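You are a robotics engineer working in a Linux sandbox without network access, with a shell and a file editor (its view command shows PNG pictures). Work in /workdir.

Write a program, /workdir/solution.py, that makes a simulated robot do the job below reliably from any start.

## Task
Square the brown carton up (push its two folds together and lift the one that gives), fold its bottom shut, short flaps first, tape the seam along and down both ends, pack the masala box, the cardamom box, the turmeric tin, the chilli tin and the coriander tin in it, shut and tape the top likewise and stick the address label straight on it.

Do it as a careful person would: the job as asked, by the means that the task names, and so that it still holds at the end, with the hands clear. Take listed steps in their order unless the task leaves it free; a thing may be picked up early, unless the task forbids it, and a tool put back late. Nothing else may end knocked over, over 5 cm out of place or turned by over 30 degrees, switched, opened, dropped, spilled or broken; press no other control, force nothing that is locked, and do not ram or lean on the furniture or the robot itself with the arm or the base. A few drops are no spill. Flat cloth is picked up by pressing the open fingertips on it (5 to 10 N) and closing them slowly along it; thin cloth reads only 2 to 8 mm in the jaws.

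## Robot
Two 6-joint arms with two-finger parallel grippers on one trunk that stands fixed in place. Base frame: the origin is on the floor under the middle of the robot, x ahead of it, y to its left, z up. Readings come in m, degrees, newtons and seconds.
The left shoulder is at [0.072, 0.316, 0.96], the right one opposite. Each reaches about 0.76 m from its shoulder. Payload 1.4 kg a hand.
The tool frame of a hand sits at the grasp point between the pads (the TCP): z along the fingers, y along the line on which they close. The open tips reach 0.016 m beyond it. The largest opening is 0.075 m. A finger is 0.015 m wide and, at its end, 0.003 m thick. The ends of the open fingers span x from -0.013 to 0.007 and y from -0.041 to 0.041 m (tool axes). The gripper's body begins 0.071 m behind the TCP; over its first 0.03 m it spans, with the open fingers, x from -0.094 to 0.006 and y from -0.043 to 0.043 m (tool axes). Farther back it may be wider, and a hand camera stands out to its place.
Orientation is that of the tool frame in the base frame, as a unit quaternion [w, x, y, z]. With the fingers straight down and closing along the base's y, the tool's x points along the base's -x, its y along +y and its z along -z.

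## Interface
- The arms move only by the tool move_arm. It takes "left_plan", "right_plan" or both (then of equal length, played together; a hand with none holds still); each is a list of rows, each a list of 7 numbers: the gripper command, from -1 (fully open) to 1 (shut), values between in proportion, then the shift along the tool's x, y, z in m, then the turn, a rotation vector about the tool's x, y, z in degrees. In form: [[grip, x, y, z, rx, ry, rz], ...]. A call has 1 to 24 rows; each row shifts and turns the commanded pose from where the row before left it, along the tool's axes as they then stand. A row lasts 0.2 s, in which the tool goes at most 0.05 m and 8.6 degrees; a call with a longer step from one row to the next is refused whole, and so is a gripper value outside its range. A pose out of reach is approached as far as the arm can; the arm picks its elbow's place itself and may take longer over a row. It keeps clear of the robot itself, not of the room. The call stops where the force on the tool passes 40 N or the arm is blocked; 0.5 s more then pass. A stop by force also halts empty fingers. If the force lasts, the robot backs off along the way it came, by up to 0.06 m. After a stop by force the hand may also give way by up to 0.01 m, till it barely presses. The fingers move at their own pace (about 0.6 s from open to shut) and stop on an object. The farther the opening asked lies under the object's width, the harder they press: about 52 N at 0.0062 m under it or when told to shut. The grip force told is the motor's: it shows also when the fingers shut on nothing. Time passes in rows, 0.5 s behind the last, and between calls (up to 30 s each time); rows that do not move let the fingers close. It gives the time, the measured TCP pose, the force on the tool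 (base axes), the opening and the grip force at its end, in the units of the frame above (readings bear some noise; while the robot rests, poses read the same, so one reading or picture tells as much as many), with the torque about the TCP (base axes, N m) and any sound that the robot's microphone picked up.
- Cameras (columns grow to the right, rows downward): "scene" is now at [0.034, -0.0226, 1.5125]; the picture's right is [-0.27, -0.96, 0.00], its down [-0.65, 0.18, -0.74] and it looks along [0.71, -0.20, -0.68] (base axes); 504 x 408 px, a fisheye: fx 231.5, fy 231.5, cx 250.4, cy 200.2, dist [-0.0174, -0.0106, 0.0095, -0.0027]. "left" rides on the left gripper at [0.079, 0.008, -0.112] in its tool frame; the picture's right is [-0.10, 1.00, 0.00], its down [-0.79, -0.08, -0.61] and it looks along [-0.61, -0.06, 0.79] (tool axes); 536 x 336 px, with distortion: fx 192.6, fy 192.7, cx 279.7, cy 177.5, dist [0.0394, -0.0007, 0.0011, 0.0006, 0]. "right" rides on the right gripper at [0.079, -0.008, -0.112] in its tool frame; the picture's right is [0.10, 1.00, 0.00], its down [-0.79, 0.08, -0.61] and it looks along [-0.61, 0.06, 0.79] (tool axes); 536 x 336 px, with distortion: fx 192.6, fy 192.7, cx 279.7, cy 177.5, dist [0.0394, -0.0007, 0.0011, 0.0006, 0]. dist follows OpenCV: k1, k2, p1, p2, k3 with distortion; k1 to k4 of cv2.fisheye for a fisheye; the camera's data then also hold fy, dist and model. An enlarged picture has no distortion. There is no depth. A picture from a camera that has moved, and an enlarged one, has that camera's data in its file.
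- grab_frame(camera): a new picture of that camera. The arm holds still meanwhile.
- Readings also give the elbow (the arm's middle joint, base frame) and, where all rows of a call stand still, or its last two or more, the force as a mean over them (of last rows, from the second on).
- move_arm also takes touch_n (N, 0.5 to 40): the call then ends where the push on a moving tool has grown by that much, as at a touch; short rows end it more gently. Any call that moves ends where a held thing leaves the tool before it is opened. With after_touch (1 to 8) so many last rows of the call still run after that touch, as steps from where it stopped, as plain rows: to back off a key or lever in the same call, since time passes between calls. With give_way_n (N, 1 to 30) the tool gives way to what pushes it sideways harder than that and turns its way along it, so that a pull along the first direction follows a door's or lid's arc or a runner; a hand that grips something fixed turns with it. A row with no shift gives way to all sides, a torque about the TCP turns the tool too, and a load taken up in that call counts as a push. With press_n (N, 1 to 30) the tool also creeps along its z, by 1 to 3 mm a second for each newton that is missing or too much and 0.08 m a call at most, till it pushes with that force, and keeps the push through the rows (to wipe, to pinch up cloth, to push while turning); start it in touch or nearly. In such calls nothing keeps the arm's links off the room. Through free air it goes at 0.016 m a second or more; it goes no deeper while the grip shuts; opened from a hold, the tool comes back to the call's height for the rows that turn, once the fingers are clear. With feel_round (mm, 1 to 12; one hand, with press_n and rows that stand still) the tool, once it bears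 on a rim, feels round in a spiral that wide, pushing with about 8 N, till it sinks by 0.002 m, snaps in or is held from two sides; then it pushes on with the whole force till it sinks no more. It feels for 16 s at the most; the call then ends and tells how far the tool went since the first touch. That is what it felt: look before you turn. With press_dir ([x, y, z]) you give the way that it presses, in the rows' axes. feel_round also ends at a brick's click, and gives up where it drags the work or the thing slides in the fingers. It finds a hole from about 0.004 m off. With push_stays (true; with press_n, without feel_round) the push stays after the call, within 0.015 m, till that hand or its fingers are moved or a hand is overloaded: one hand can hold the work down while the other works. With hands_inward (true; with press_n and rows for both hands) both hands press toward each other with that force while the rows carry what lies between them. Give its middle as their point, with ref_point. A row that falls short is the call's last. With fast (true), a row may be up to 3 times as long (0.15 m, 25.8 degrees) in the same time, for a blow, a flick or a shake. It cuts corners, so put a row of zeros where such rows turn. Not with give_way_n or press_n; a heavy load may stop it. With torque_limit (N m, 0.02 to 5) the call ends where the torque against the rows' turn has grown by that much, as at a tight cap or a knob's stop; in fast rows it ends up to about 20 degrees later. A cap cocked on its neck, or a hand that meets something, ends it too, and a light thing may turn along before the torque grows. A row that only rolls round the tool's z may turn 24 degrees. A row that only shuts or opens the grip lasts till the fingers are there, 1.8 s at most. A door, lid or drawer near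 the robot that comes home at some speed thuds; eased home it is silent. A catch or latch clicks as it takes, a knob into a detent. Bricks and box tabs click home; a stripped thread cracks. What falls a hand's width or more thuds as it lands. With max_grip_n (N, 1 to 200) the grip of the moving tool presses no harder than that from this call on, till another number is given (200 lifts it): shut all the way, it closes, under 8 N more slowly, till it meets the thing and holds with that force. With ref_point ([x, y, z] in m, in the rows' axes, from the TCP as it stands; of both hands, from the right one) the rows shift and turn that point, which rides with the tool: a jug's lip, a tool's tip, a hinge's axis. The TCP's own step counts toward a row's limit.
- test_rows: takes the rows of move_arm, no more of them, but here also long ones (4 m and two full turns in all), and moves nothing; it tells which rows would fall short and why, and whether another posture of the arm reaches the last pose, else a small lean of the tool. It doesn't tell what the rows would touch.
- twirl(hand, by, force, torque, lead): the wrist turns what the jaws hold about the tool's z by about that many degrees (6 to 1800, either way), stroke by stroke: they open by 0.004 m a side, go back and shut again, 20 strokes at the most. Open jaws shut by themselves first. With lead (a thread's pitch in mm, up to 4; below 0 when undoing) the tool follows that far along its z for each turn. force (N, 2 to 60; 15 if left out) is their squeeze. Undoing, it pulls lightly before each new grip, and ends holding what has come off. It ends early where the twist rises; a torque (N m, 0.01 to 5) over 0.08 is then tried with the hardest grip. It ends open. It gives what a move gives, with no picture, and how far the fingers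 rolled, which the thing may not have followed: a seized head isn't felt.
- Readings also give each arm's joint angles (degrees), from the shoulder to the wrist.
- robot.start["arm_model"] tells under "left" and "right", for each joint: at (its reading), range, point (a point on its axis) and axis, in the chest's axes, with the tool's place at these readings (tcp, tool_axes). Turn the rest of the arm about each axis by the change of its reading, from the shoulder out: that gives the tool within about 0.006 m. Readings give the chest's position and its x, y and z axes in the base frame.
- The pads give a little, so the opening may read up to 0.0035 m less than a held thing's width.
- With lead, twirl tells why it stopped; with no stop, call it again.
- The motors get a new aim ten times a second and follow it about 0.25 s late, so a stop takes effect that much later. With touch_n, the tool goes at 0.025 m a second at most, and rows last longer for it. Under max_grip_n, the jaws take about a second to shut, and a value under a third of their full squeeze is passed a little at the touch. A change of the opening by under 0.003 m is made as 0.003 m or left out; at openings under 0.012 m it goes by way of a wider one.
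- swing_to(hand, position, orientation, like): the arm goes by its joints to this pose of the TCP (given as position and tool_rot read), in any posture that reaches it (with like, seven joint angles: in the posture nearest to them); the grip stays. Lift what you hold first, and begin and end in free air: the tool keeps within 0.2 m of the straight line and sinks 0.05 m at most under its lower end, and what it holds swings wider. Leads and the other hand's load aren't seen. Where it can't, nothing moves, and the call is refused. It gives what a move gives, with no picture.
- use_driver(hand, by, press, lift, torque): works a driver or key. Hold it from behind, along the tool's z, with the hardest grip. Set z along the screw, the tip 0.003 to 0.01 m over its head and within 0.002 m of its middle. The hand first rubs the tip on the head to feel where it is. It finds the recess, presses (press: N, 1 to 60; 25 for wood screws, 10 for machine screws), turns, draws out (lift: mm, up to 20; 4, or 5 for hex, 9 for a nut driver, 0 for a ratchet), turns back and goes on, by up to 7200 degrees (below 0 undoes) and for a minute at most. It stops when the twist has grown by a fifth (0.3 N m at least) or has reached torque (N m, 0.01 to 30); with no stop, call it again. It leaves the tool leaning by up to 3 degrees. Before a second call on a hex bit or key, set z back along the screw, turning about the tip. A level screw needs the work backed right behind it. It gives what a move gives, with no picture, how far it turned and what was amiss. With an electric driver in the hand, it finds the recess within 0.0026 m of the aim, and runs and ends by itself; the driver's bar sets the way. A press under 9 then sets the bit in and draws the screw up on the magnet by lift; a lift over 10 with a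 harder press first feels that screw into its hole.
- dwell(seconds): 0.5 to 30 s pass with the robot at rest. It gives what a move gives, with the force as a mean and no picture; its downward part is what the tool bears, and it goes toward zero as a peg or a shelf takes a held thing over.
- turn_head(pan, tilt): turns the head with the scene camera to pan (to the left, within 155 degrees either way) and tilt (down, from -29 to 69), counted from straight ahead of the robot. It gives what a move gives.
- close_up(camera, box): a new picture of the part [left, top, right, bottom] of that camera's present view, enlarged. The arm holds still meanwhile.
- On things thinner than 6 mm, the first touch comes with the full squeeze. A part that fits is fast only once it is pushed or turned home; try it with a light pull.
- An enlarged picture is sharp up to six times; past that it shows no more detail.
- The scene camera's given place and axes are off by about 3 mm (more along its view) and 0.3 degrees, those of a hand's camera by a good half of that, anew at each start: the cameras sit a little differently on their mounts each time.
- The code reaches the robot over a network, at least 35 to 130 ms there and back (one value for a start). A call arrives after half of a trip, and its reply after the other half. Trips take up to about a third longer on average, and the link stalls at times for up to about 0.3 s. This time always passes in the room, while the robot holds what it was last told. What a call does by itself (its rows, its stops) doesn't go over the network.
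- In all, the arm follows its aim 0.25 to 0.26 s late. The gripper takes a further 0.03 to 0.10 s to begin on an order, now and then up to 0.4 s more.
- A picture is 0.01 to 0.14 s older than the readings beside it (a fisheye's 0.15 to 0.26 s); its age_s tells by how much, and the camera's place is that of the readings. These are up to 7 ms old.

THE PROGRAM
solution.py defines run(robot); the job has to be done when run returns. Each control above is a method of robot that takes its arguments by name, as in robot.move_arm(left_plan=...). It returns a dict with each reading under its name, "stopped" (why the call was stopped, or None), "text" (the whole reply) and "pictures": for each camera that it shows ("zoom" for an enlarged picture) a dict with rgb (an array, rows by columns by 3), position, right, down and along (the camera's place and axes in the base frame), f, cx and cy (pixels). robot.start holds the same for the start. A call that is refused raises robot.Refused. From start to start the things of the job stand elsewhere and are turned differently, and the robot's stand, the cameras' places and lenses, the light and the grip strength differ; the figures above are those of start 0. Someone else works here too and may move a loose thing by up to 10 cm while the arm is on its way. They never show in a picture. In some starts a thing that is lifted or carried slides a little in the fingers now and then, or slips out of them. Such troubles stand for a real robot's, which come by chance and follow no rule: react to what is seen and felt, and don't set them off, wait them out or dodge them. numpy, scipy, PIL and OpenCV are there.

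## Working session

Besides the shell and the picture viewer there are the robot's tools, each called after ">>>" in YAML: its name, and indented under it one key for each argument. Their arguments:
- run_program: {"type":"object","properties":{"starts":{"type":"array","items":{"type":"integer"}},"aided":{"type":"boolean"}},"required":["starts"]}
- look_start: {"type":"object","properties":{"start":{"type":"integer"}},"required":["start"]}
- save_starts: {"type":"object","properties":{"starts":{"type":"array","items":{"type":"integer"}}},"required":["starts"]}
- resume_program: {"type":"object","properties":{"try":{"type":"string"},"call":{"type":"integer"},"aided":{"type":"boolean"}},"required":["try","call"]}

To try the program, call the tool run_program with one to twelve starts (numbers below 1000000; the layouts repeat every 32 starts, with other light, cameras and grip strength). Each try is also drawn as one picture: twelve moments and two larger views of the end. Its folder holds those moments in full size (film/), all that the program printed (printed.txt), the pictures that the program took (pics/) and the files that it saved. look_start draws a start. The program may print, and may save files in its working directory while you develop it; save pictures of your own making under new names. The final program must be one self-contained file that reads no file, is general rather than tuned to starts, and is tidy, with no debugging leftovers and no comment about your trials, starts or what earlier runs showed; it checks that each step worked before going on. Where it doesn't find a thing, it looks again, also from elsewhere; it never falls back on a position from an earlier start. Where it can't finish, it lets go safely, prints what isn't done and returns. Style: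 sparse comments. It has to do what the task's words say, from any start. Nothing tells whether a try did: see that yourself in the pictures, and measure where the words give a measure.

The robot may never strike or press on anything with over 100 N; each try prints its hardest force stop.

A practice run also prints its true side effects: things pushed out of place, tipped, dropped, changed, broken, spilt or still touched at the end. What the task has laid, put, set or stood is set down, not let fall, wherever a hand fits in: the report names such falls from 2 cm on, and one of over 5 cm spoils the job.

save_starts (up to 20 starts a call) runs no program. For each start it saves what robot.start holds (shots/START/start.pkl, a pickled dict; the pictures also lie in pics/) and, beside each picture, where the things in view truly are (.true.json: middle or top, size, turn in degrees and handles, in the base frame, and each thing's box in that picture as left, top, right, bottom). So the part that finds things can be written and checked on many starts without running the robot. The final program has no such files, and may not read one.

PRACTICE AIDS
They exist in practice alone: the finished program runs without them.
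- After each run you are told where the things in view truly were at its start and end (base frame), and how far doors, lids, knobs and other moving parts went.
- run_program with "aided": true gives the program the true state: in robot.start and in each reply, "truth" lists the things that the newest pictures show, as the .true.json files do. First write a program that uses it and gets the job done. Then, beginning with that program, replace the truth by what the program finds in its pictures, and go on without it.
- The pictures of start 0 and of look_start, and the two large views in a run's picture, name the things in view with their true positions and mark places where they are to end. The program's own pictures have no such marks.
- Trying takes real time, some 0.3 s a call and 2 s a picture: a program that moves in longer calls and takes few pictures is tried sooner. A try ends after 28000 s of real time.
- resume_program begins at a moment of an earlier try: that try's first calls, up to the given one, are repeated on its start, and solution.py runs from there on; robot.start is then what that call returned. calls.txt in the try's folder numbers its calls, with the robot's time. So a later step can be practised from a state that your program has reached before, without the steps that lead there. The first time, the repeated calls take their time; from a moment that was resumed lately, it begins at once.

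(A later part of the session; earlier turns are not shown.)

```bash
cd /workdir/dev; sed -n 1,480p job.py
```

```text
class Failed(Exception):
    pass


BENCH = (0.435, 0.02, 149.0)


class Box:
    """The standing carton: t runs along the seam to the robot's left, n across it away from the robot."""

    def __init__(self, x, y, yaw, rim):
        self.c, self.yaw = vec(x, y, rim), yaw
        self.t = yawed(yaw) @ X
        self.n = np.cross(self.t, Z)

    def at(self, s=0.0, w=0.0, h=0.0):
        return self.c + s * self.t + w * self.n + h * Z

    def local(self, p):
        return (p - self.c) @ np.column_stack([self.t, self.n, Z])

    def block(self, above, around=0.0):
        high = self.c[2] + above - TABLE
        return [(self.at(h=above - high / 2), yawed(self.yaw), vec(LENGTH + around, WIDTH + around, high))]


def slab(pose, size, shift=(0, 0, 0)):
    """The block of a thing that stands on the table."""
    return vec(*pose[:2], TABLE + size[2] / 2) + yawed(pose[2]) @ shift, yawed(pose[2]), np.array(size)


def fingertip(arm, tip, R, push=None):
    """Waypoint that puts the shut fingers' tip there, pushing with that force."""
    p = tip - 0.016 * R[:, 2]
    return (*((p, R) if push is None else arm.loaded(p, R, (push, tip))), 1)


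class Bench(Body):
    """Knows where things are on the table."""

    def __init__(self, robot):
        super().__init__(robot)
        self.goods = {}
        self.gun = self.label = self.flat = None

    def rest(self, *arms):
        for a in arms or (self.L, self.R):
            p = vec(0.0, 0.54 if a is self.L else -0.44, 0.96)
            if np.linalg.norm(a.p - p) > 0.04:
                self.travel({a: (p, down(105 * a.side))})

    def back_off(self):
        """Sets down what the hands hold where it came from, and takes them clear."""
        for a in (self.L, self.R):
            a.resync()
            if a.source:
                with suppress(Upset):
                    p, R = a.source
                    self.travel({a: (p + 0.05 * Z, R)})
                    self.go(a, p, step=0.012)
            a.let_go()
        self.move({a: [(None, None, min(a.grip, opening(a.gap + 0.025)))] for a in (self.L, self.R)})
        for a in (self.L, self.R):
            with suppress(Upset):
                if self.room(a, a.q, a.gap)[0] < 0.02:
                    self.go(a, p := a.p + 0.04 * (Z - a.R[:, 2]), a.leant(p, a.R), step=0.02)
                self.rest(a)

    def persist(self, step, *args, tries=4):
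        for left in range(tries, 0, -1):
            try:
                return step(*args)
            except Upset as trouble:
                print('UPSET', step.__name__, args[:1], trouble)  #D
                self.back_off()
                if left == 1:
                    raise Failed(str(trouble))

    def without_arms(self, pic, spare=0.008):
        for a in (self.L, self.R):
            centres, radii = a.balls(a.q, a.gap, loaded=False)
            pic.cover(centres[0], radii + spare)
        return pic

    def look(self, at, half=80):
        """An enlarged picture from the head."""
        u = np.clip(self.whole.project(at), half, np.array(self.whole.rgb.shape[1::-1]) - half)
        reply = self.robot.close_up(camera='scene', box=[float(v) for v in (*(u - half), *(u + half))])
        pic = self.without_arms(Picture(reply['pictures']['zoom'], self.whole.blue, self.mount))
        shot(self, pic, reply)  #D
        return pic

    def glance(self, arm):
        reply = self.robot.grab_frame(camera=arm.name)
        pic = Picture(reply['pictures'][arm.name])
        shot(self, pic, reply)  #D
        return pic

    def on_table(self, p):
        x, low, high = self.card
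        return self.edge - 0.02 < p[0] < (x - 0.01 if low - 0.02 < p[1] < high + 0.02 else 0.85) and self.ends[0] < p[1] < self.ends[1]

    def survey(self):
        self.blocks['unseen'] = [slab((0.6, 0, 0), (0.8, 1.5, 0.09)), slab((0.8, 0, 0), (0.3, 0.6, 0.3)), slab((0.3, -0.72, 0), (1.5, 0.2, 1))]
        self.take(self.robot.turn_head(pan=0, tilt=58))
        self.rest()
        frame = self.robot.grab_frame(camera='scene')['pictures']['scene']
        self.mount = find_mount(self.without_arms(Picture(frame)))
        self.whole = Picture(frame, mount=self.mount)
        shot(self, self.whole)  #D
        self.edge, *self.ends, self.card = find_table(self.whole)
        x, low, high = self.card
        del self.blocks['unseen']
        self.blocks['card'] = [slab((x + 0.06, (low + high) / 2, 0), (0.12, high - low, 0.3))]
        upright = self.whole.mask([CORNERS * (0.08, high - low, 0.3) + (x + 0.05, (low + high) / 2, TABLE + 0.15)])
        self.drawings = cv2.dilate(upright & (self.whole.card() > 0.1), np.ones((3, 3), np.uint8))
        self.blocks['wall'] = [slab((0.3, self.ends[0] - 0.12, 0), (1.5, 0.2, 1))]
        print('table', round(self.edge, 3), np.round(self.ends, 3), np.round(self.card, 3), (1000 * self.mount).round(1))  #D
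        self.see_goods(*GOODS)
        self.see_tools()
        self.see_flat()
        self.gun_home = self.gun

    def search(self, what, places, find):
        """Looks at one place after the other till find makes something of the picture."""
        for at, half in places:
            if (found := find(self.look(vec(*at, TABLE + 0.03), half))) is not None:
                return found
            self.rest()
        raise Failed(f'{what} is not to be seen')

    def note(self, name, pose):
        size = GOODS[name][0]
        self.goods[name] = pose
        self.blocks[name] = [slab(pose, size)] if size is PACKET else [slab((*pose[:2], a), size * (1, 0.45, 1)) for a in (0, 60, 120)]

    def see_goods(self, *names):
        missing = list(names)

        def find(pic):
            for name in list(missing):
                if (pose := find_goods(pic, name, lambda p: self.on_table(p) and p[1] > -0.12)) is not None:
                    err(self, name, pose)  #D
                    self.note(name, pose)
                    missing.remove(name)
            return None if missing else True

        self.search('one of the goods', (((0.42, 0.33), 100), ((0.35, 0.5), 65), ((0.6, 0.3), 65), ((0.45, 0.05), 80)), find)

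    def note_gun(self, pose):
        self.gun = pose
        self.blocks['gun'] = [slab(pose, (0.112, 0.112, 0.058), (0.037, 0.0085, 0)), slab(pose, (0.14, 0.026, 0.042), (-0.084, -0.0178, 0)),
                              slab(pose, (0.08, 0.05, 0.058), (0.115, -0.038, 0))]

    def see_tools(self):
        def find(pic):
            gun, label = find_gun(pic, self.on_table), find_label(pic, lambda p: self.on_table(p) and p[1] < -0.1)
            if gun is not None and label is not None:
                err(self, 'red tape gun', gun), err(self, 'address label', label)  #D
                self.note_gun(gun)
                self.label = label
                self.blocks['feeder'] = [slab(label, (0.12, 0.118, 0.075), (0.026, 0, 0)), slab(label, (0.114, 0.076, 0.075))]
                return True

        self.search('the tape gun or the label', (((0.42, -0.35), 85), ((0.45, -0.35), 115)), find)

    def see_flat(self):
        self.flat = self.search('the flat carton', (((0.42, 0.04), 85), ((0.45, 0.04), 115)), lambda pic: find_flat(pic, self.on_table))
        self.tube = vec(*self.flat, 2)
        self.blocks['carton'] = [slab(self.flat, (0.253, 0.37, 0.012))]
        err(self, 'flat', self.flat)  #D


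GRASP_Z = TABLE + 0.028


class Handler(Bench):
    """Picks up and sets down the packets and tins with the left hand."""

    def best_pose(self, p, R, cost, gap, ignore, clear=0.012):
        """Index of the cheapest of these left-hand poses that is in reach, also from above, and has room."""
        L = self.L
        q, margin = L.chain.ik(p, R)
        ok = np.flatnonzero(np.minimum(margin, L.margin(p + 0.05 * Z, R)) > 4)
        cost = cost + np.abs(q[:, 5]) * 0.6
        ok = ok[np.argsort(cost[ok])][:400]
        if len(ok):
            room = self.room(L, q[ok], gap, ignore=('table', 'carton', *ignore))
            if room.max() > 0:
                return ok[np.argmin(cost[ok] + 300 * np.maximum(clear - room, 0) + 50 * (room < 0))]

    def grasp(self, name, pitches, rolls=(0,)):
        """Orientation in which to take it, and its turn against the hand; None if there is none."""
        pose = self.goods[name]
        p = vec(*pose[:2], GRASP_Z)
        if GOODS[name][0] is TIN:
            yaws = [(heading(p - self.L.chain.base) + a, 0) for a in range(-90, 91, 15)]
        else:
            yaws = [(pose[2] + k + a, abs(a) / 7) for k in (0, 180) for a in (0, -11, 11, -22, 22)]
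        ways = [(yawed(y) @ rot(Y, -a) @ rot(X, r) @ down(), c + abs(a - pitches[0]) / 10 + abs(r) / 4, a)
                for y, c in yaws for a in pitches for r in rolls]
        R, cost, pitch = (np.array(v) for v in zip(*ways))
        k = self.best_pose(np.tile(p, (len(R), 1)), R, cost, 0.075, (name,))
        return None if k is None else (R[k], pitch[k])

    def pick(self, name, way):
        L, pose = self.L, self.goods[name]
        aim, (R, pitch) = vec(*pose[:2], GRASP_Z), way
        self.travel({L: (aim + 0.055 * Z, R, -1)})
        self.settle(L, within=0.004)
        seen = find_goods(self.glance(L), name, lambda p: np.linalg.norm((p - aim)[:2]) < 0.16)
        if seen is None:
            raise Upset(f'the {name} is not under the hand')
        across = unit(R[:, 1] * (1, 1, 0))
        off = lifted(seen - aim, 0)
        print('hover', name, pitch, round(1000 * off @ across), round(1000 * off @ np.cross(across, Z)), round(wrap(seen[2] - pose[2], 180)))  #D
        if abs(off @ across) > 0.018 or np.linalg.norm(off) > 0.02 + pitch ** 2 / 60000 or abs(wrap(seen[2] - pose[2], 180)) > 15 + pitch / 3:
            raise Upset(f'the {name} has been moved')
        aim = aim + across * (off @ across)
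        self.go(L, aim, step=0.014)
        self.go(L, grip=1, max_grip_n=25)
        st(self, 'grip', L)  #D
        if not 0.03 < L.gap < 0.06:
            raise Upset(f'the {name} was missed')
        del self.blocks[name]
        L.load, L.source = np.array([[x, 0, 0.004, 0.026] for x in (-0.02, 0.02)]), (aim, R)
        self.go(L, aim + 0.045 * Z, step=0.025)

    def put(self, p, gap=0.075):
        L = self.L
        self.go(L, p + 0.008 * Z, step=0.014)
        self.go(L, p - np.clip(L.p[2] - L.cp[2], -0.004, 0.008) * Z, step=0.008)
        st(self, 'put', L)  #D
        L.let_go()
        self.go(L, grip=opening(gap))

    def set_aside(self, name, zones):
        """Moves it to a free place near the left arm that lies in none of the zones."""
        L = self.L
        old = self.goods[name]
        way = self.grasp(name, range(0, 60, 8), (0, -12, 12))
        if way is None:
            raise Failed(f'the {name} is out of reach')
        spots = np.array([(x, y, GRASP_Z) for x in np.arange(self.edge + 0.045, 0.6, 0.015) for y in np.arange(0.3, self.ends[1] - 0.05, 0.015)])
        size = 0.03 if GOODS[name][0] is TIN else 0.045
        spots = spots[np.min([outside(spots, *k) for k in zones], axis=0) > size + 0.012]
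        spare = np.min([np.full(len(spots), 1.0)] + [outside(spots, *k) for n in self.goods if n != name for k in self.blocks[n]], axis=0) - size
        reach = np.linalg.norm((spots - L.chain.base)[:, :2], axis=1)
        cost = 100 * np.maximum(0.04 - spare, 0) + 40 * np.maximum(reach - (0.44 if size < 0.04 else 0.5), 0) + 1e3 * (spare < 0.008)
        cost += 3 * np.linalg.norm(spots[:, :2] - old[:2], axis=1) + 40 * np.maximum(0.27 - reach, 0)
        ahead = heading(np.cross(way[0][:, 1], Z))
        ways = [(spots[k], yawed(y - ahead) @ way[0], cost[k], y) for k in np.argsort(cost)[:40]
                for y in heading(spots[k] - L.chain.base) + vec(0, -20, 20, -40, 40)]
        p, R, cost, yaw = (np.array(v) for v in zip(*ways))
        if (k := self.best_pose(p, R, cost, 0.075, (name,))) is None:
            raise Failed(f'there is no free place for the {name}')
        self.pick(name, way)
        self.travel({L: (p[k] + 0.045 * Z, R[k])})
        self.settle(L, within=0.004)
        self.put(p[k] - 0.001 * Z)
        self.note(name, vec(*p[k, :2], yaw[k] * (size > 0.04)))
        self.go(L, p[k] + 0.06 * Z)

    def clear(self, zones):
        for _ in range(12):
            inside = [n for n, pose in self.goods.items() if min(outside(goods_shape(n, pose)[0], *k).min() for k in zones) < -0.004]
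            if not inside:
                return
            try:
                self.set_aside(min(inside, key=lambda n: (self.grasp(n, range(0, 60, 8), (0, -12, 12)) is None, -self.goods[n][1])), zones)
            except Upset as trouble:
                print('UPSET', trouble)  #D
                self.back_off()
                self.see_goods(*self.goods)
        raise Failed('the goods could not be moved out of the way')


BENCH_ZONE = slab((0.41, 0.035, 0), (0.42, 0.47, 0.2))


class Squarer(Handler):
    """Makes a standing tube of the flat carton."""

    def flat_goal(self):
        """Where the right hand has room at the fold."""
        x = max(0.385, self.edge + 0.08)
        for y in np.arange(0, 0.16, 0.01):
            q, _ = self.R.chain.ik(vec(x + 0.01, y - 0.21, TABLE + 0.018), rot(X, -4) @ down())
            if self.room(self.R, q, 0, ignore=('table', 'carton', *GOODS))[0] > 0.016:
                break
        return vec(x, y, 0)

    def flat_zones(self):
        goal = self.flat_goal()
        way = [self.flat + (goal - self.flat) * (min(2 * s, 1), min(2 * s, 1), s) for s in np.linspace(0, 1, 9)]
        return [BENCH_ZONE, slab(goal, (0.15, 0.16, 0.2), (0.04, 0.25, 0)), slab(goal, (0.29, 0.49, 0.2), (0, 0.025, 0)),
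                *(slab(pose, (0.28, 0.4, 0.2)) for pose in way)]

    def slide_flat(self):
        """Draws the flat carton in front of the robot, under a fingertip of each hand."""
        arms = (self.L, self.R)
        for _ in range(5):
            self.see_flat()
            off = self.flat_goal() - self.flat
            if -0.025 < off[0] < 0.015 and -0.025 < off[1] < 0.008 and abs(off[2]) < 6:
                return
            self.clear(self.flat_zones())
            by = np.clip(off[2], -42, 42)

            def tip(a, s):
                return lifted(self.flat + off * min(1.6 * s, 1), TABLE + 0.008) + yawed(by * (s - 0.5)) @ vec(-0.03, 0.095 * a.side, 0)

            def press(a, s, h=0.0, force=0.0, draw=0.0):
                push = draw * unit(tip(a, s) - tip(a, s - 0.5) + 1e-6) - force * Z
                return fingertip(a, tip(a, s) + h * Z, a.leant(tip(a, s) + 0.07 * Z, down()), push)

            self.travel({a: press(a, 0, 0.04) for a in arms})
            self.settle(*arms, within=0.004)
            deep = self.feel({a: press(a, 0) for a in arms}, -Z)
            self.move({a: [press(a, s, -deep[a], 7, 3.5) for s in np.linspace(0, 1, 6)[1:]] for a in arms}, step=0.016, rest=1)
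            st(self, 'drawn')  #D
            self.move({a: [press(a, 1, -deep[a], 3), press(a, 1, 0.05)] for a in arms}, step=0.016)
            self.rest()
        raise Failed('the flat carton could not be drawn into reach')

    def see_tube(self, near):
        self.tube = self.search('the carton', ((near[:2] + (0.02, 0.05), 85), (near[:2], 115)),
                                lambda pic: find_tube(pic.ignore(self.whole, self.drawings), near))
        s, c = sincos(self.tube[3])
        self.blocks['carton'] = [slab(self.tube, (0.253, LENGTH + WIDTH * abs(c), WIDTH * s + 0.005), (0, 0.075 - 0.075 * c, 0))]
        err(self, 'tube', self.tube)  #D

    def backstop(self, pose, force, off=0.0, h=0.0):
        """The left fingertip on the table at the fold that stays down."""
        F = yawed(pose[2])
        tip = vec(*pose[:2], self.floor + h) + F @ vec(0, 0.187 + off, 0)
        return fingertip(self.L, tip, F @ rot(X, -48) @ rot(Y, -5) @ down(), F @ vec(0, -force, -7 * (force > 0)))

    def lift_fold(self, tilt, squeeze):
        """Pushes the folds together and raises the right one."""
        L, R, pose = self.L, self.R, self.flat
        F = yawed(pose[2])
        fold, self.floor = vec(*pose[:2], TABLE) - 0.187 * F[:, 1], TABLE

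        def push(force, inward, up, lean, onto=0.0):
            tip = fold + F @ vec(0, inward, up)
            return fingertip(R, tip, R.leant(tip + 0.016 * Z, F @ rot(X, lean) @ rot(Y, -5) @ down()), F @ vec(0, force, -onto))

        def arc(angle, force):
            s, c = sincos(angle)
            return push(force, WIDTH * (1 - c), WIDTH * s - 0.004, 10)

        self.travel({L: self.backstop(pose, 0, 0.018, 0.03), R: push(0, -0.016, 0.04, 6)})
        self.settle(L, R)
        deep = self.feel({L: self.backstop(pose, 0, 0.018), R: push(0, -0.016, 0, tilt)}, -Z)
        self.floor, fold = TABLE - deep[L], fold - deep[R] * Z
        self.move({L: [self.backstop(pose, 7)], R: [push(7, 0, 0, tilt, 3)]}, step=0.006, rest=1)
        print('deep', deep.values()), st(self, 'touch')  #D
        fold = fold + F[:, 1] * ((R.tip - fold) @ F[:, 1])
        pose = pose + F[:, 1] * ((L.tip - lifted(pose, 0)) @ F[:, 1] - 0.187)
        self.move({L: [self.backstop(pose, f) for f in (14, squeeze, squeeze, squeeze)],
                   R: [push(14, 0, 0.015, tilt), push(squeeze, 0, 0.02, tilt), push(squeeze, 0, 0.022, tilt + 6), push(squeeze, 0, 0.025, tilt + 12)]},
                  step=0.005, turn=2, rest=1, strict=False)
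        st(self, 'squeezed'), tr(self, 'now', 'brown carton')  #D
        angles = (22, 38, 55, 72, 88, 72, 55, 40)
        self.move({L: [self.backstop(pose, 6)] * len(angles), R: [arc(a, 8 if k < 2 else 4) for k, a in enumerate(angles)]}, step=0.014)
        tr(self, 'now', 'brown carton')  #D
        self.move({L: [self.backstop(pose, 0, 0.015, 0.004), self.backstop(pose, 0, 0.05, 0.07)], R: [push(0, -0.01, 0.075, 10), push(0, -0.02, 0.16, 10)]}, step=0.02)

    def overbend(self, most):
        """Shears the tube past square, so that it springs back to square."""
        L, R, pose = self.L, self.R, self.tube.copy()
        F = yawed(pose[2])

        def hook(angle, h=0.0, back=0.0, push=(0, 0, 0)):
            s, c = sincos(angle)
            corner = vec(*pose[:2], TABLE) + F @ vec(0, -0.037 - WIDTH * c - back, WIDTH * s + np.interp(angle, (50, 80), (0, 0.0065)) + h)
            Rh = R.leant(corner + vec(0, 0.02, 0.02), F @ rot(X, np.interp(angle, (70, 110), (30, 20))) @ rot(Y, -10) @ down(), 3)
            ahead, up = Rh[:, 1] @ F[:, 1], Rh[2, 1]
            upper = corner + 0.042 * (ahead + up * min(c / s, up / ahead)) * F[:, 1]
            return (*R.loaded(upper - Rh @ vec(0, 0.021, 0.016), Rh, (F @ push, corner)), opening(0.042))

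        start = np.clip(pose[3], 18, 90)
        self.travel({L: self.backstop(pose, 0, 0.025, 0.03), R: hook(start, 0.035, 0.03)})
        self.settle(L, R)
        self.move({L: [self.backstop(pose, 0, 0.02, 0.002), self.backstop(pose, 0, 0, 0.002)], R: [hook(start, 0, 0.03), hook(start, 0, 0.006)]}, step=0.01)
        angles = np.linspace(start, 100, 5)[1:]
        self.move({L: [self.backstop(pose, 3)] * 4, R: [hook(a, push=(0, 3, -np.interp(a, (50, 90), (0, 10)))) for a in angles]}, step=0.014, rest=1)
        st(self, 'hooked'), tr(self, 'now', 'brown carton')  #D
        pose[:3] += F[:, 1] * np.clip((L.tip - lifted(pose, 0)) @ F[:, 1] - 0.187, 0, 0.02)
        self.move({L: [self.backstop(pose, 0, 0.04, 0.03), self.backstop(pose, 0, 0.13, 0.12)]})
        self.rest(L)
        self.move({R: [hook(a, push=(0, 1, -10)) for a in np.linspace(100, most, 5)[1:]]}, step=0.012, rest=8)
        st(self, 'over', R), tr(self, 'now', 'brown carton')  #D
        self.move({R: [hook(120), hook(100, 0.004), hook(80, 0.01), hook(75, 0.05, 0.03)]}, step=0.016)

    def attempt(self, step, *args):
        """Runs a step whose outcome is then looked at."""
        try:
            step(*args)
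            self.rest()
        except Upset as trouble:
            print('UPSET', step.__name__, trouble)  #D
            self.back_off()

    def square(self):
        lifts, bends = [(-4, 23), (-8, 26), (0, 26), (-4, 29), (-4, 26)], [136, 141, 145, 145]
        while lifts and bends:
            if self.tube[3] < 15 or self.tube[3] < 45 and np.linalg.norm((self.tube[:3] - self.flat_goal()) * (1, 1, 0.003)) > 0.06:
                self.persist(self.slide_flat)
                self.clear(self.flat_zones())
                self.attempt(self.lift_fold, *lifts.pop(0))
            else:
                self.clear([slab(self.tube, (0.15, 0.16, 0.2), (0.04, 0.24, 0)), slab(self.tube, (0.29, 0.49, 0.2), (0, 0.025, 0)), BENCH_ZONE])
                self.attempt(self.overbend, bends.pop(0))
            self.see_tube(self.tube)
            if self.tube[3] > 78:
                return
        raise Failed('the carton does not stay square')


CARRY_GRIP = (vec(-0.085, -0.0178, 0.026), down())
TAPE_GRIP = (vec(-0.047, -0.0178, 0.027), rot(Y, -15) @ tool(-Z, X))
GUN_BALLS = np.array([(x, -0.0178, 0.029, 0.017) for x in np.linspace(-0.14, -0.03, 6)]
                     + [(0.037 + 0.04 * np.cos(a), 0.0085 + 0.04 * np.sin(a), z, 0.015) for a in np.linspace(0, 6, 12) for z in (0.014, 0.044)]
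                     + [(x, y, z, 0.012) for x, y in ((0.1425, -0.0505), (0.12, -0.04), (0.1, -0.03)) for z in (0.011, 0.047)])


def gun_hold(pose, grip, h=0.0):
    return vec(*pose[:2], TABLE + h) + yawed(pose[2]) @ grip[0], yawed(pose[2]) @ grip[1]


class Gunner(Squarer):
    """Handles the tape gun with the right hand."""

    def parking(self):
        """A place for the gun, clear of the carton, at which the hand can take it either way round."""
        poses = np.array([(x, y, a) for x in np.arange(0.3, 0.5, 0.015) for y in np.arange(-0.3, -0.12, 0.015) for a in range(-75, -24, 5)])
        holds = [[np.array(v) for v in zip(*(gun_hold(k, grip, h) for k in poses))] for grip in (CARRY_GRIP, TAPE_GRIP) for h in (0, 0.065)]
        margin = np.min([self.R.margin(*hold) for hold in holds], axis=0)
        balls = np.array([placed([GUN_BALLS[:, :3]], k)[0] for k in poses])
        spare = [np.min([(outside(balls, *k) - GUN_BALLS[:, 3]).min(1) for k in blocks], axis=0) for blocks in
                 (self.blocks['feeder'] + self.blocks['card'], Box(*BENCH, TABLE + HEIGHT).block(0) + self.blocks['carton'])]
        inboard = balls[:, 6:, 0].min(1) - self.edge
        worth = np.min([margin / 6, spare[0] / 0.016, spare[1] / 0.035, inboard / 0.012], axis=0)
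        print('parking', poses[worth.argmax()], worth.max().round(2))  #D
        if worth.max() < 0.3:
            raise Failed('there is no room for the tape gun')
        return poses[worth.argmax()]

    def take_gun(self, grip):
        R = self.R
        self.rest(R)
        self.see_tools()
        p, Rg = gun_hold(self.gun, grip)
        if min(R.margin(p, Rg), R.margin(p + 0.06 * Z, Rg)) < 0:
            raise Failed('the tape gun is out of reach')
        self.travel({R: (p + 0.06 * Z, Rg, -1)})
        self.settle(R)
        pic = self.without_arms(self.glance(R), 0.002)
        seen = find_gun(pic, lambda q: True, [self.gun])
        off = None if seen is None else Rg.T @ (gun_hold(seen, grip)[0] - p)
        print('gun hover', seen is not None and ((1000 * off).round(), round(wrap(seen[2] - self.gun[2]), 1)))  #D
        if off is None or np.linalg.norm(off) > 0.022 or abs(wrap(seen[2] - self.gun[2])) > 12:
            raise Upset('the tape gun has been moved')
        p = p + 0.7 * off[1] * Rg[:, 1]
        self.go(R, p, step=0.012)
        self.go(R, grip=1, max_grip_n=200)
        st(self, 'gun', R)  #D
        if not 0.015 < R.gap < 0.04:
            raise Upset('the tape gun was missed')
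        del self.blocks['gun']
        R.load, R.source = np.c_[(GUN_BALLS[:, :3] - grip[0]) @ grip[1], GUN_BALLS[:, 3]], (p, Rg)
        self.go(R, p + 0.06 * Z, step=0.02)

    def lay_gun(self, pose, grip):
        R = self.R
        p, Rg = gun_hold(pose, grip)
```

```bash
cd /workdir/dev; sed -n 480,973p job.py
```

```text
        p, Rg = gun_hold(pose, grip)
        self.travel({R: (p + 0.055 * Z, Rg)})
        self.settle(R, within=0.003)
        self.go(R, p - 0.001 * Z, step=0.01, rest=1)
        st(self, 'laid', R)  #D
        R.let_go()
        self.go(R, grip=-1)
        self.note_gun(pose)
        self.go(R, p + 0.07 * Z, step=0.025)

    def move_gun(self, pose):
        self.take_gun(CARRY_GRIP)
        self.lay_gun(pose, CARRY_GRIP)

    def park_gun(self):
        self.park = self.parking()
        self.persist(self.move_gun, self.park)


UPSIDE_RIM, RIM = TABLE + HEIGHT + FLAP, TABLE + HEIGHT


def flap_hold(yaw, pitch):
    """The right hand on a flap that leads off toward yaw, pitched down."""
    F = yawed(yaw) @ rot(Y, pitch)
    z = F @ yawed(35) @ X
    return tool(z, np.cross(z, F[:, 2]))


class Folder(Gunner):
    """Stands the carton up, folds its flaps and turns it over."""

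    def see_box(self, rim, flaps, near=None):
        near = vec(*self.box.c[:2], self.box.yaw) if near is None else np.array(near)
        pose = self.search('the carton', ((near[:2] + (0.04, 0), 75), (near[:2], 115)),
                           lambda pic: find_box(pic.ignore(self.whole, self.drawings), near, rim, flaps))
        self.box, self.shear, self.flaps = Box(*pose[:3], rim), pose[3], pose[4:]
        self.blocks['carton'] = self.box.block(FLAP * sincos(min(abs(self.flaps)))[1], 0.01 - 2 * FLAP * min(sincos(min(self.flaps))[0], 0))
        err(self, 'box', pose), tr(self, 'now')  #D

    def take_flap(self, edge, yaw, pitch):
        R, hold, lying = self.R, flap_hold(yaw, pitch), pitch < 45
        g = edge + 0.014 * (yawed(yaw) @ X if lying else -Z)
        self.travel({R: (g - 0.055 * hold[:, 2], hold, opening(0.05))})
        self.settle(R, within=0.003)
        self.go(R, g + 0.008 * lying * Z, step=0.012)
        self.move({R: [(g + h * lying * Z, hold, grip) for h, grip in ((0.013, 0.4), (0.019, 0.9), (0.021, 1))]}, max_grip_n=200, rest=2)
        st(self, 'flap', R), tr(self, 'now', 'brown carton')  #D
        if not 0.0008 < R.gap < 0.008:
            raise Upset('the flap was missed')
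        return g

    def stand_up(self, edge, yaw, end):
        """Takes the lying carton by the edge of its upper flap and raises it till it hangs over end."""
        g = self.take_flap(edge, yaw, 22)
        top = max(g[2] + 0.07, end[2] + 0.04)
        steps = ((0.1, g[2] + 0.035, 24), (0.35, (g[2] + 2 * top) / 3, 32), (0.6, top, 48), (0.85, top, 68), (1, end[2] + 0.012, 88))
        self.move({self.R: [(lifted(g + (end - g) * s, z), flap_hold(yaw + (-25 - yaw) * s, pitch)) for s, z, pitch in steps]}, step=0.016, turn=5)

    def set_down(self, edge, yaw):
        """Sets the hanging carton down with the held flap's edge there, facing yaw."""
        R, hold = self.R, flap_hold(yaw, 88)
        self.go(R, edge + 0.012 * Z, hold, step=0.016, turn=6)
        self.settle(R, within=0.004)
        self.go(R, edge - 0.016 * Z, step=0.008)
        st(self, 'set', R), tr(self, 'now', 'brown carton')  #D
        self.go(R, grip=opening(0.04))
        self.blocks['carton'] = Box(*BENCH, edge[2]).block(0, 0.01)
        self.go(R, R.cp - 0.05 * hold[:, 2])
        self.rest()

    def stand_tube(self):
        self.rest()
        self.see_tube(self.tube)
        s, c = sincos(self.tube[3])
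        edge = vec(*self.tube[:2], TABLE + 0.002) + yawed(self.tube[2]) @ vec(-HEIGHT / 2 - FLAP, 0.085 - WIDTH * c, WIDTH * s)
        goal = Box(*BENCH, UPSIDE_RIM)
        self.stand_up(edge, self.tube[2], vec(0.44, 0.01, UPSIDE_RIM + FLAP))
        self.set_down(goal.at(-0.01, -WIDTH / 2, FLAP), heading(-goal.n))
        self.see_box(UPSIDE_RIM, (0, 0, 0, 0), BENCH)

    def shear_back(self):
        """Holds both long flaps, carries the tube to its place and bends it a little past square."""
        L, R = self.L, self.R
        rim, past = self.box.c[2], np.clip(0.9 * self.shear + 7 * np.sign(self.shear), -35, 35) * (abs(self.shear) > 2.5)
        now, goal = vec(*self.box.c[:2], self.box.yaw, self.shear), vec(*BENCH, -past)

        def holds(pose, back=0.0, gap=0.0):
            box = Box(*pose[:3], rim + FLAP - 0.016)
            half = (WIDTH / 2 + 0.001) * yawed(-pose[3]) @ box.n
            hands = {L: (box.c + half, tool(-Z - 0.6 * box.t, box.t)), R: (box.c - half, flap_hold(box.yaw - 270, 90))}
            return {a: (p - back * Q[:, 2], Q, opening(gap)) for a, (p, Q) in hands.items()}

        self.travel(holds(now, 0.055, 0.045))
        self.settle(L, R, within=0.003)
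        self.play(holds(now, 0, 0.045), step=0.014)
        self.play(holds(now), max_grip_n=200)
        st(self, 'both'), tr(self, 'now', 'brown carton')  #D
        if not all(0.0008 < a.gap < 0.008 for a in (L, R)):
            raise Upset('a flap was missed')
        self.play(*(holds(now + (goal - now) * s) for s in (0.25, 0.5, 0.75, 1)), step=0.012, turn=4, rest=3)
        st(self, 'bent'), tr(self, 'now', 'brown carton')  #D
        self.play(holds((*BENCH, 0)), step=0.012, rest=1)
        self.play(holds((*BENCH, 0), 0, 0.035))
        self.blocks['carton'] = Box(*BENCH, rim).block(FLAP, 0.01)
        self.play(holds((*BENCH, 0), 0.055, 0.035))

    def true_tube(self):
        for _ in range(4):
            if abs(self.shear) < 3.5 and np.linalg.norm(self.box.c[:2] - BENCH[:2]) < 0.015 and abs(self.box.yaw - BENCH[2]) < 5:
                return
            self.attempt(self.shear_back)
            self.see_box(self.box.c[2], self.flaps)
        if abs(self.shear) > 7:
            raise Failed('the carton does not stay square')

    def crease(self, end):
        """Pinches a short flap and tips it in. A mere push would shear the open tube flat."""
        R, wall = self.R, Box(*self.box.at(end * LENGTH / 2)[:2], self.box.yaw - self.shear, UPSIDE_RIM)

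        def hold(angle, back=0.0, gap=0.0):
            s, c = sincos(angle)
            along = c * Z - s * end * wall.t
            Q = tool(np.interp(angle, (0, 55), (0.95, 0.7)) * wall.n - along, -wall.n)
            return wall.at(0, 0.005, -0.004) + 0.062 * along - back * Q[:, 2], Q, opening(gap)

        start = self.flaps[int(end < 0)]
        self.travel({R: hold(start, 0.055, 0.045)})
        self.settle(R, within=0.003)
        self.go(R, *hold(start, 0, 0.045), step=0.014)
        self.go(R, grip=1, max_grip_n=200)
        if not 0.0008 < R.gap < 0.008:
            raise Upset('a flap was missed')
        self.move({R: [hold(a) for a in np.linspace(start, 57, 5)[1:]]}, turn=5, rest=1)
        st(self, 'crease', R), tr(self, 'now', 'brown carton')  #D
        self.move({R: [hold(42), hold(28), hold(28, 0, 0.03)]}, turn=5, rest=1)
        self.go(R, *hold(25, 0.06, 0.03))
        tr(self, 'now', 'brown carton')  #D

    def crease_flaps(self):
        for _ in range(5):
            if min(self.flaps[:2]) > 15:
                return
            self.attempt(self.crease, 1 if self.flaps[0] <= 15 else -1)
            self.see_box(UPSIDE_RIM, (*np.maximum(self.flaps[:2], 15), 0, 0))
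        raise Failed('the short flaps do not fold')

    def flap_pose(self, arm, short, angle, face=1, force=0.0):
        """The shut fingertips on the flap of that arm's side, from outside (face 1) or from inside."""
        t, n = self.box.t, self.box.n
        inward = -arm.side * (t if short else n)
        hinge = self.box.c - (inward * LENGTH / 2 + 0.012 * n if short else inward * WIDTH / 2 + np.interp(angle, (0, 45), (0, 0.035)) * t)
        if short and arm.side > 0:
            R = tool(-Z + np.interp(angle, (30, 120), (0.7, 0.45)) * inward, t)
        elif short:
            R = tool(-Z + np.interp(angle, (-30, 0, 120), (0.95, 0.75, 0.45)) * n, -n)
        else:
            R = tool(-Z + (0.8 * inward - 0.7 * t if arm.side > 0 else 0.6 * inward - 0.1 * t), t)
        s, c = sincos(angle)
        along, normal = s * inward + c * Z, face * (s * Z - c * inward)
        tip = hinge + 0.056 * along + 0.006 * normal
        if face * angle < 0:
            tip = hinge + FLAP * along - 0.02 * Z - 0.006 * face * inward
        return fingertip(arm, tip, arm.leant(tip - 0.016 * R[:, 2], R, 2), -force * normal)

    def bar_pose(self, h):
        """The slanted back of the right fingers level over both short flaps."""
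        R = rot(self.box.t, -5) @ tool(-Z - 0.79 * self.box.t, -self.box.t)
        return self.box.at(-0.058, -0.027, h) - R @ vec(-0.005, 0, 0.016), R, 1

    def reach_flaps(self, arms, short, angle, face=1):
        goal = {a: self.flap_pose(a, short, angle, face) for a in arms}
        over = {a: lifted(p, self.box.c[2] + 0.11) for a, (p, R, _) in goal.items()}
        self.travel({a: (over[a], a.leant(over[a], goal[a][1]), 1) for a in arms})
        self.settle(*arms, within=0.004)
        self.move({a: [goal[a]] for a in arms}, step=0.02)

    def sweep(self, arms, short, start, end, face=1, force=0.0):
        angles = np.linspace(start, end, 2 + int(abs(end - start) / 15))[1:]
        self.move({a: [self.flap_pose(a, short, k, face, force) for k in angles] for a in arms}, step=0.016, rest=int(force > 0))

    def rise(self, *arms):
        self.move({a: [(p := lifted(a.cp, self.box.c[2] + 0.11), a.leant(p, a.cR))] for a in arms})

    def fold_short(self):
        arms, start = (self.L, self.R), max(min(self.flaps[:2]) - 15, -65)
        self.reach_flaps(arms, True, start)
        self.sweep(arms, True, start, 125, force=2)
        tr(self, 'now', 'brown carton'), print('short', [self.box.local(a.tip).round(3) for a in arms])  #D
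        self.sweep(arms, True, 125, 50)
        self.rise(*arms)
        tr(self, 'now', 'brown carton')  #D

    def press_long(self, start):
        """Presses both long flaps home and lets them spring back."""
        arms = (self.L, self.R)
        self.sweep(arms, False, start, 93, force=3)
        st(self, 'shut'), tr(self, 'now', 'brown carton')  #D
        self.sweep(arms, False, 93, 35)
        self.rise(*arms)
        self.blocks['carton'] = self.box.block(0.055, 0.01)
        self.rest()
        self.see_box(self.box.c[2], (90, 90, 50, 50))

    def nip(self, end):
        """Squeezes a short flap flat against the inside of its wall, so that it springs back level."""
        R, Q = self.R, tool(-Z + 0.45 * self.box.n, -self.box.n)

        def straddle(h, gap=0.06, off=0.0):
            p = self.box.at(end * (LENGTH / 2 + 0.002 + off - gap / 2), 0.005, h) - 0.016 * Q[:, 2]
            return p, R.leant(p, Q, 3), opening(gap)

        self.travel({R: straddle(0.095, off=0.01)})
        self.go(R, *straddle(0.045, off=0.01))
        self.settle(R, within=0.003)
        self.move({R: [straddle(-0.01, off=0.01), straddle(-0.048, off=0.002)]}, step=0.012)
        self.move({R: [straddle(-0.048, gap) for gap in (0.045, 0.03, 0.018, 0.012)]}, max_grip_n=200, rest=2, strict=False)
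        self.go(R, grip=opening(0.007), rest=2, strict=False)
        st(self, 'nip', R), tr(self, 'now', 'brown carton')  #D
        self.move({R: [straddle(-0.045, 0.03), straddle(-0.03, 0.05, 0.004), straddle(0.01, off=0.01), straddle(0.095)]}, step=0.02)
        tr(self, 'now', 'brown carton')  #D

    def shut_bottom(self):
        """The short flaps have to lie level, or they jam the long ones."""
        arms = (self.L, self.R)
        self.fold_short()
        self.rest(self.L)
        for end in (-1, 1):
            self.nip(end)
        self.rest()
        self.see_box(UPSIDE_RIM, (90, 90, 0, 0))
        self.reach_flaps(arms, False, -20)
        self.sweep(arms, False, -20, 45, force=2.5)
        tr(self, 'now', 'brown carton'), print('long', [self.box.local(a.tip).round(3) for a in arms])  #D
        if (self.L.tip - self.R.tip) @ self.box.n > 0.094:
            raise Upset('the long flaps are jammed')
        self.press_long(45)

    def shut_top(self):
        """The goods stop the short flaps, so the right hand holds them down while the far flap goes over them."""
        L, R, box = self.L, self.R, self.box
        self.fold_short()
        start = max(min(self.flaps[2:]) - 20, -65)
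        self.reach_flaps((L,), False, start)
        self.travel({R: self.bar_pose(0.1)})
        self.move({R: [self.bar_pose(0.05)]})
        self.settle(R)
        self.move({R: [self.bar_pose(-0.004)]}, step=0.012, rest=1)
        tr(self, 'now', 'brown carton')  #D
        self.sweep((L,), False, start, 54, force=3)
        st(self, 'long'), tr(self, 'now', 'brown carton')  #D
        self.move({R: [self.bar_pose(0.055)]}, step=0.025)
        self.move({R: [self.bar_pose(0.085), self.bar_pose(0.12)], L: [self.flap_pose(L, False, a, 1, 3) for a in (62, 80)]}, step=0.02)
        tr(self, 'now', 'brown carton')  #D
        self.blocks['carton'] = box.block(0.07, 0.01)
        self.reach_flaps((R,), False, start)
        self.sweep((R,), False, start, 80, force=3)
        self.press_long(80)

    def clamp(self, centre, yaw, roll, force=0.0, off=0.0):
        """The open left fingertips and the shut right ones on the long walls, rolled with the carton."""
        n = yawed(yaw - 90) @ X
        left, right = (centre + s * (WIDTH / 2 + 0.0015 + off) * n for s in (1, -1))
        Rl, Rr = tool(rot(n, roll - 82) @ -Z - n, -n), tool(rot(n, roll - 58) @ -Z + n, n) @ rot(Z, -90)
        return {self.L: (*self.L.loaded(left - Rl @ (0.005, 0, 0.016), Rl, (-force * n, left)), opening(0.055)),
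                self.R: (*self.R.loaded(right - Rr @ (0, 0, 0.017), Rr, (force * n, right)), 1)}

    def roll_over(self):
        """Takes the carton between the hands and lays it on its far end, the open side toward the robot."""
        box, yaw = self.box, 168
        ahead, n = -yawed(yaw) @ X, yawed(yaw - 90) @ X
        middle, foot = box.at(h=0.001 - HEIGHT / 2), vec(max(0.325, self.edge + 0.025), 0.035, TABLE)

        def rolled(angle):
            return foot + rot(n, angle) @ ((FLAP + HEIGHT / 2) * Z - (LENGTH / 2 + 0.002) * ahead)

        self.travel(self.clamp(middle, box.yaw, 0, 0, 0.04))
        self.play(self.clamp(middle, box.yaw, 0, 0, 0.02), step=0.02)
        self.settle(self.L, self.R)
        self.play(self.clamp(middle, box.yaw, 0, 11), step=0.006, turn=2, rest=1)
        st(self, 'clamp'), tr(self, 'brown carton'), print('slack', (self.L.tip - self.R.tip) @ box.n - WIDTH)  #D
        way = [(lifted(middle + (rolled(55) - middle) * s, middle[2] + h), box.yaw + (yaw - box.yaw) * s, 60 * s)
               for s, h in ((0, 0.042), (0.25, 0.057), (0.5, 0.067), (0.75, 0.067), (1, 0.057))]
        for part in (way[:1], way[1:], [(rolled(a), yaw, a) for a in (60, 70, 80, 90)]):  #D
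            self.play(*(self.clamp(*w, 12) for w in part), step=0.012, turn=4), tr(self, 'brown carton')  #D
        self.play(*(self.clamp(rolled(90), yaw, 85, 0, off) for off in (0.025, 0.045)), step=0.012)
        self.lying = vec(*(foot + (FLAP + HEIGHT) / 2 * ahead)[:2], yaw - 180)
        self.blocks['carton'] = [slab(self.lying, (FLAP + HEIGHT, WIDTH + 0.005, LENGTH + 0.005))]
        st(self, 'rolled'), tr(self, 'now', 'brown carton')  #D

    def stand_upright(self):
        goal = Box(*BENCH, RIM)
        edge = lifted(self.lying, TABLE + LENGTH + 0.002) - yawed(self.lying[2]) @ X * (FLAP + HEIGHT) / 2
        self.stand_up(edge, self.lying[2], goal.at(-LENGTH / 2, 0, FLAP + 0.02))
        self.set_down(goal.at(-LENGTH / 2, 0, FLAP), heading(-goal.t))
        self.see_box(RIM, (0, 0, 0, 0), BENCH)

    def turn_over(self):
        self.see_box(UPSIDE_RIM, (90, 90, 90, 90))
        self.roll_over()
        self.rest(self.L)
        self.stand_upright()

    def spread(self, short, angle):
        """Bends a pair of flaps outward."""
        arms = (self.L, self.R)
        self.reach_flaps(arms, short, 22, -1)
        self.sweep(arms, short, 22, angle, -1, 1)
        st(self, 'spread'), tr(self, 'now', 'brown carton')  #D
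        self.sweep(arms, short, angle, -10, -1)
        self.rise(*arms)
        self.blocks['carton'] = self.box.block(0.07, 0.11)

    def spread_flaps(self):
        self.spread(False, -88)
        self.spread(True, -88)
        self.rest()
        self.see_box(RIM, (-45, -45, -45, -45))


ROLLER = vec(0.1425, -0.0505, 0.029)
STRIP = np.array([(x, y, z) for x, y in ((0.079, 0.0439), (0.1517, -0.0428), (0.1545, -0.0505), (0.151, -0.059)) for z in (0.005, 0.053)])
WALL, OVER, TAIL = LENGTH / 2 + 0.014, 0.012, -0.05


class Taper(Folder):
    """Steers the gun's roller in the seam's plane: s along the seam, h over the top, with the handle leant ahead."""

    def gun_pose(self, s, h, lean, along=0.0, onto=0.0):
        box, (sin, cos) = self.box, sincos(lean)
        G = np.column_stack([-Z * cos - box.t * sin, Z * sin - box.t * cos, -box.n])
        r = box.at(*(self.shift + (s, 0, h)))
        return self.R.loaded(r + G @ (TAPE_GRIP[0] - ROLLER), G @ TAPE_GRIP[1], (along * box.t - onto * Z, r), (5 * Z, r - G @ (0.12, -0.05, 0)))

    def on_gun(self, points):
        return self.R.p + (points - TAPE_GRIP[0]) @ TAPE_GRIP[1] @ self.R.R.T

    def roll(self, *way, step=0.01):
        self.move({self.R: [self.gun_pose(*w) for w in way]}, step=step, turn=4, rest=1)
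        at = self.box.local(self.on_gun(ROLLER)) - self.shift
        print('roll', np.round(way[-1], 3).tolist(), (1000 * at).round(), 'F', self.box.local(self.box.c + self.R.force).round(), gunerr(self))  #D
        self.R.trim = self.R.trim - 0.5 * at[1] * self.box.n
        return at

    def hover(self, s, h, lean):
        at = self.roll((s, h, lean), step=0.015)
        self.R.trim = self.R.trim - (at[0] - s) * self.box.t - (at[2] - h) * Z

    def sight_roller(self):
        """The arm bends, so the roller is not quite where its readings put it."""
        read = self.on_gun(ROLLER)
        pic = self.look(read + 0.04 * Z, 60).ignore(self.whole, self.drawings)
        pic.free *= pic.mask([read + CORNERS * 0.085]) > pic.mask([self.box.c + CORNERS * (LENGTH + 0.012, WIDTH + 0.012, 0.012) @ yawed(-self.box.yaw)])
        tape = 2 * np.clip(pic.card(), 0, 1) - 1
        across = tool(read - pic.o, Z)[:, :2]
        strip = self.on_gun(STRIP)
        off = across @ pic.fit(tape, lambda x: [strip + across @ x], [(a, b) for a in (-0.012, 0, 0.012) for b in (-0.012, 0, 0.012)], (0.004, 0.004), 3)
        print('sight', (1000 * self.box.local(self.box.c + off)).round(), round(pic.share(tape, [strip + off]), 2), gunerr(self))  #D
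        if pic.share(tape, [strip + off]) < 0.2:
            raise Upset('the roller is not to be seen')
        self.shift = -self.box.local(self.box.c + off)

    def pin(self, at, R, gap, force, above):
        L, p = self.L, at - 0.014 * R[:, 2]
        self.travel({L: (p + above * Z, R, opening(gap))})
        self.settle(L)
        self.move({L: [L.loaded(p, R, (-force * Z, p))]}, step=0.01, rest=2)
        st(self, 'pin', L), tr(self, 'now', 'brown carton')  #D

    def unpin(self, aside):
        self.go(self.L, self.L.p + 0.055 * Z + aside, self.L.R, step=0.015)

    def tape_seam(self):
        box = self.box
        self.take_gun(TAPE_GRIP)
        self.pin(box.at(0.06, 0, 0.004), tool(-Z - 0.6 * box.t, box.t), 0.06, 14, 0.08)
        self.see_box(box.c[2], (90, 90, 90, 90))
        box, self.shift = self.box, np.zeros(3)
        self.travel({self.R: self.gun_pose(-0.155, 0.02, 0)})
        self.hover(-0.155, 0.01, 0)
        self.sight_roller()
        self.hover(-0.15, TAIL, 0)
        self.shift[0] += self.roll((-WALL, TAIL, 0, 7))[0] + WALL
        self.R.trim = self.R.trim - (self.roll((-WALL, -0.03, 0, 7, -1))[2] + 0.03) * Z
        self.roll((-WALL, -0.016, 0, 7, -1), (-WALL, -0.01, 0, 0, -1))
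        self.roll((-WALL, 0.02, 5, 0, -1), (-0.103, 0.02, 10))
        self.shift[2] += self.roll((-0.103, OVER, 12, 0.3, 7))[2] - OVER
        self.roll((-0.05, OVER, 15, 1, 7))
        self.unpin(0.02 * box.t)
        self.pin(box.at(0, 0.06, 0.004), tool(-Z - 1.4 * box.n - 0.55 * box.t, -Z), 0.04, 18, 0.03)
        self.roll((0.02, OVER, 30, 1, 7))
        at = self.roll((0.08, OVER, 50, 1, 7))
        self.shift[2] += at[2] - OVER
        self.roll((0.18 - at[0], OVER, 54, 1, 7))
        self.roll((0.1, 0.02, 54), (0.13, 0.02, 54), (0.13, -0.006, 54))
        self.roll((WALL, -0.006, 54, -7))
        self.roll((WALL, TAIL, 54, -7, 1))
        self.heard = []
        for lean in range(54, 13, -5):
            self.roll((WALL, TAIL, lean, -1.5))
            if 'snap' in self.heard:
                break
        self.roll((0.145, TAIL, lean), (0.145, 0.05, 10), step=0.015)
        tr(self, 'now', 'brown carton')  #D
        self.unpin(0.03 * box.n)
        self.rest(self.L)
        self.lay_gun(self.park, TAPE_GRIP)
        self.rest()
        self.see_box(box.c[2], (90, 90, 90, 90))


SLOTS = ((-0.057, -0.033, 22), (-0.057, 0.033, 22), (0.074, -0.033, 3), (0.074, 0.033, 3), (0.019, 0, 15))


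class Packer(Taper):
    def pack_one(self, name, s, w, pitch):
        L = self.L
        self.rest()
        self.see_goods(name)
        self.see_box(RIM, self.flaps)
        box, pitches = self.box, sorted(range(0, pitch + 11, 4), key=lambda a: abs(a - pitch))
        if (way := self.grasp(name, pitches)) is None:
            self.set_aside(name, [BENCH_ZONE])
            if (way := self.grasp(name, pitches)) is None:
                raise Failed(f'the {name} cannot be taken upright')
        self.pick(name, way)
        R = rot(box.t, -6 * np.sign(w)) @ yawed(box.yaw + 180) @ rot(Y, -pitch) @ down()
        spot = lifted(box.at(s, w), GRASP_Z + 0.009)
        inward = lifted(box.c - spot, 0) * 0.25
        over = spot + inward + 0.165 * Z
        self.travel({L: (over, L.leant(over, R, 8))})
        self.go(L, spot + inward + 0.11 * Z, R, step=0.02)
        self.settle(L)
        self.look(box.c, 60), tr(self, name)  #D
        self.move({L: [(spot + inward + 0.055 * Z,), (spot + 0.045 * Z,)]}, step=0.015)
        self.put(spot, L.gap + 0.012)
        tr(self, name, 'brown carton'), intrue(self, name, s, w)  #D
        self.move({L: [(spot + 0.045 * Z,), (spot + inward + 0.11 * Z,), (over, L.leant(over, R, 8))]}, step=0.025)
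        del self.goods[name]

    def pack(self):
        for name, slot in zip(GOODS, SLOTS):
            self.persist(self.pack_one, name, *slot)
        self.rest()
        self.see_box(RIM, self.flaps)


def pinch_pose(tip, yaw, pitch):
    """Jaws that close on a level sheet, with their ends at tip."""
    R = yawed(yaw) @ rot(Y, 90 - pitch) @ tool(X, Y)
    return tip - 0.016 * R[:, 2], R


class Job(Packer):
    def return_gun(self):
        self.persist(self.move_gun, self.gun_home)
        self.rest()

    def turn_box(self, yaw=210):
        """Turns the carton to the left on the spot, a fingertip on each long wall."""
        box = self.box

        def tips(turned, off=0.0):
            now = Box(*box.c[:2], turned, RIM)
            hands = {self.L: tool(-Z - 0.6 * now.n, now.t), self.R: tool(-Z + 0.9 * box.n, -box.n)}
            return {a: fingertip(a, now.at(0.075 * a.side, (WIDTH / 2 + 0.004 + off) * a.side, -0.04), R) for a, R in hands.items()}

        self.travel(tips(box.yaw, 0.035))
        self.settle(self.L, self.R, within=0.004)
        self.play(*(tips(a) for a in np.linspace(box.yaw, yaw, 7)), tips(yaw, 0.035), step=0.018)
        self.blocks['carton'] = Box(*box.c[:2], yaw, RIM).block(0.01, 0.02)
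        self.rest()
        self.see_box(RIM, (90, 90, 90, 90), (*box.c[:2], yaw))

    def peel_label(self):
        R = self.R
        self.see_tools()
        ahead = yawed(self.label[2]) @ X
        p, Q = pinch_pose(lifted(self.label, LABEL_Z + 0.002) - 0.046 * ahead, self.label[2], 45)
        self.travel({R: (p - 0.05 * Q[:, 2], Q, opening(0.04))})
        self.settle(R)
        self.glance(R)  #D
        self.go(R, p, step=0.01)
        self.settle(R)
        self.go(R, grip=1, max_grip_n=7)
        self.go(R, grip=1, max_grip_n=200)
        st(self, 'label', R)  #D
        self.go(R, p + 0.1 * Z - 0.05 * ahead, step=0.012)
        R.load = np.array([[x, 0, z, 0.015] for x in (-0.025, 0.025) for z in (0.03, 0.06, 0.1)])
        self.glance(R), tr(self, 'address label')  #D
        mid = self.box.at(0, 0.028, 0.005)
        self.travel({R: pinch_pose(mid - 0.02 * -self.box.t + 0.09 * Z, self.box.yaw - 180, 58)})
        self.settle(R)
        self.look(mid, 45), tr(self, 'address label')  #D
```

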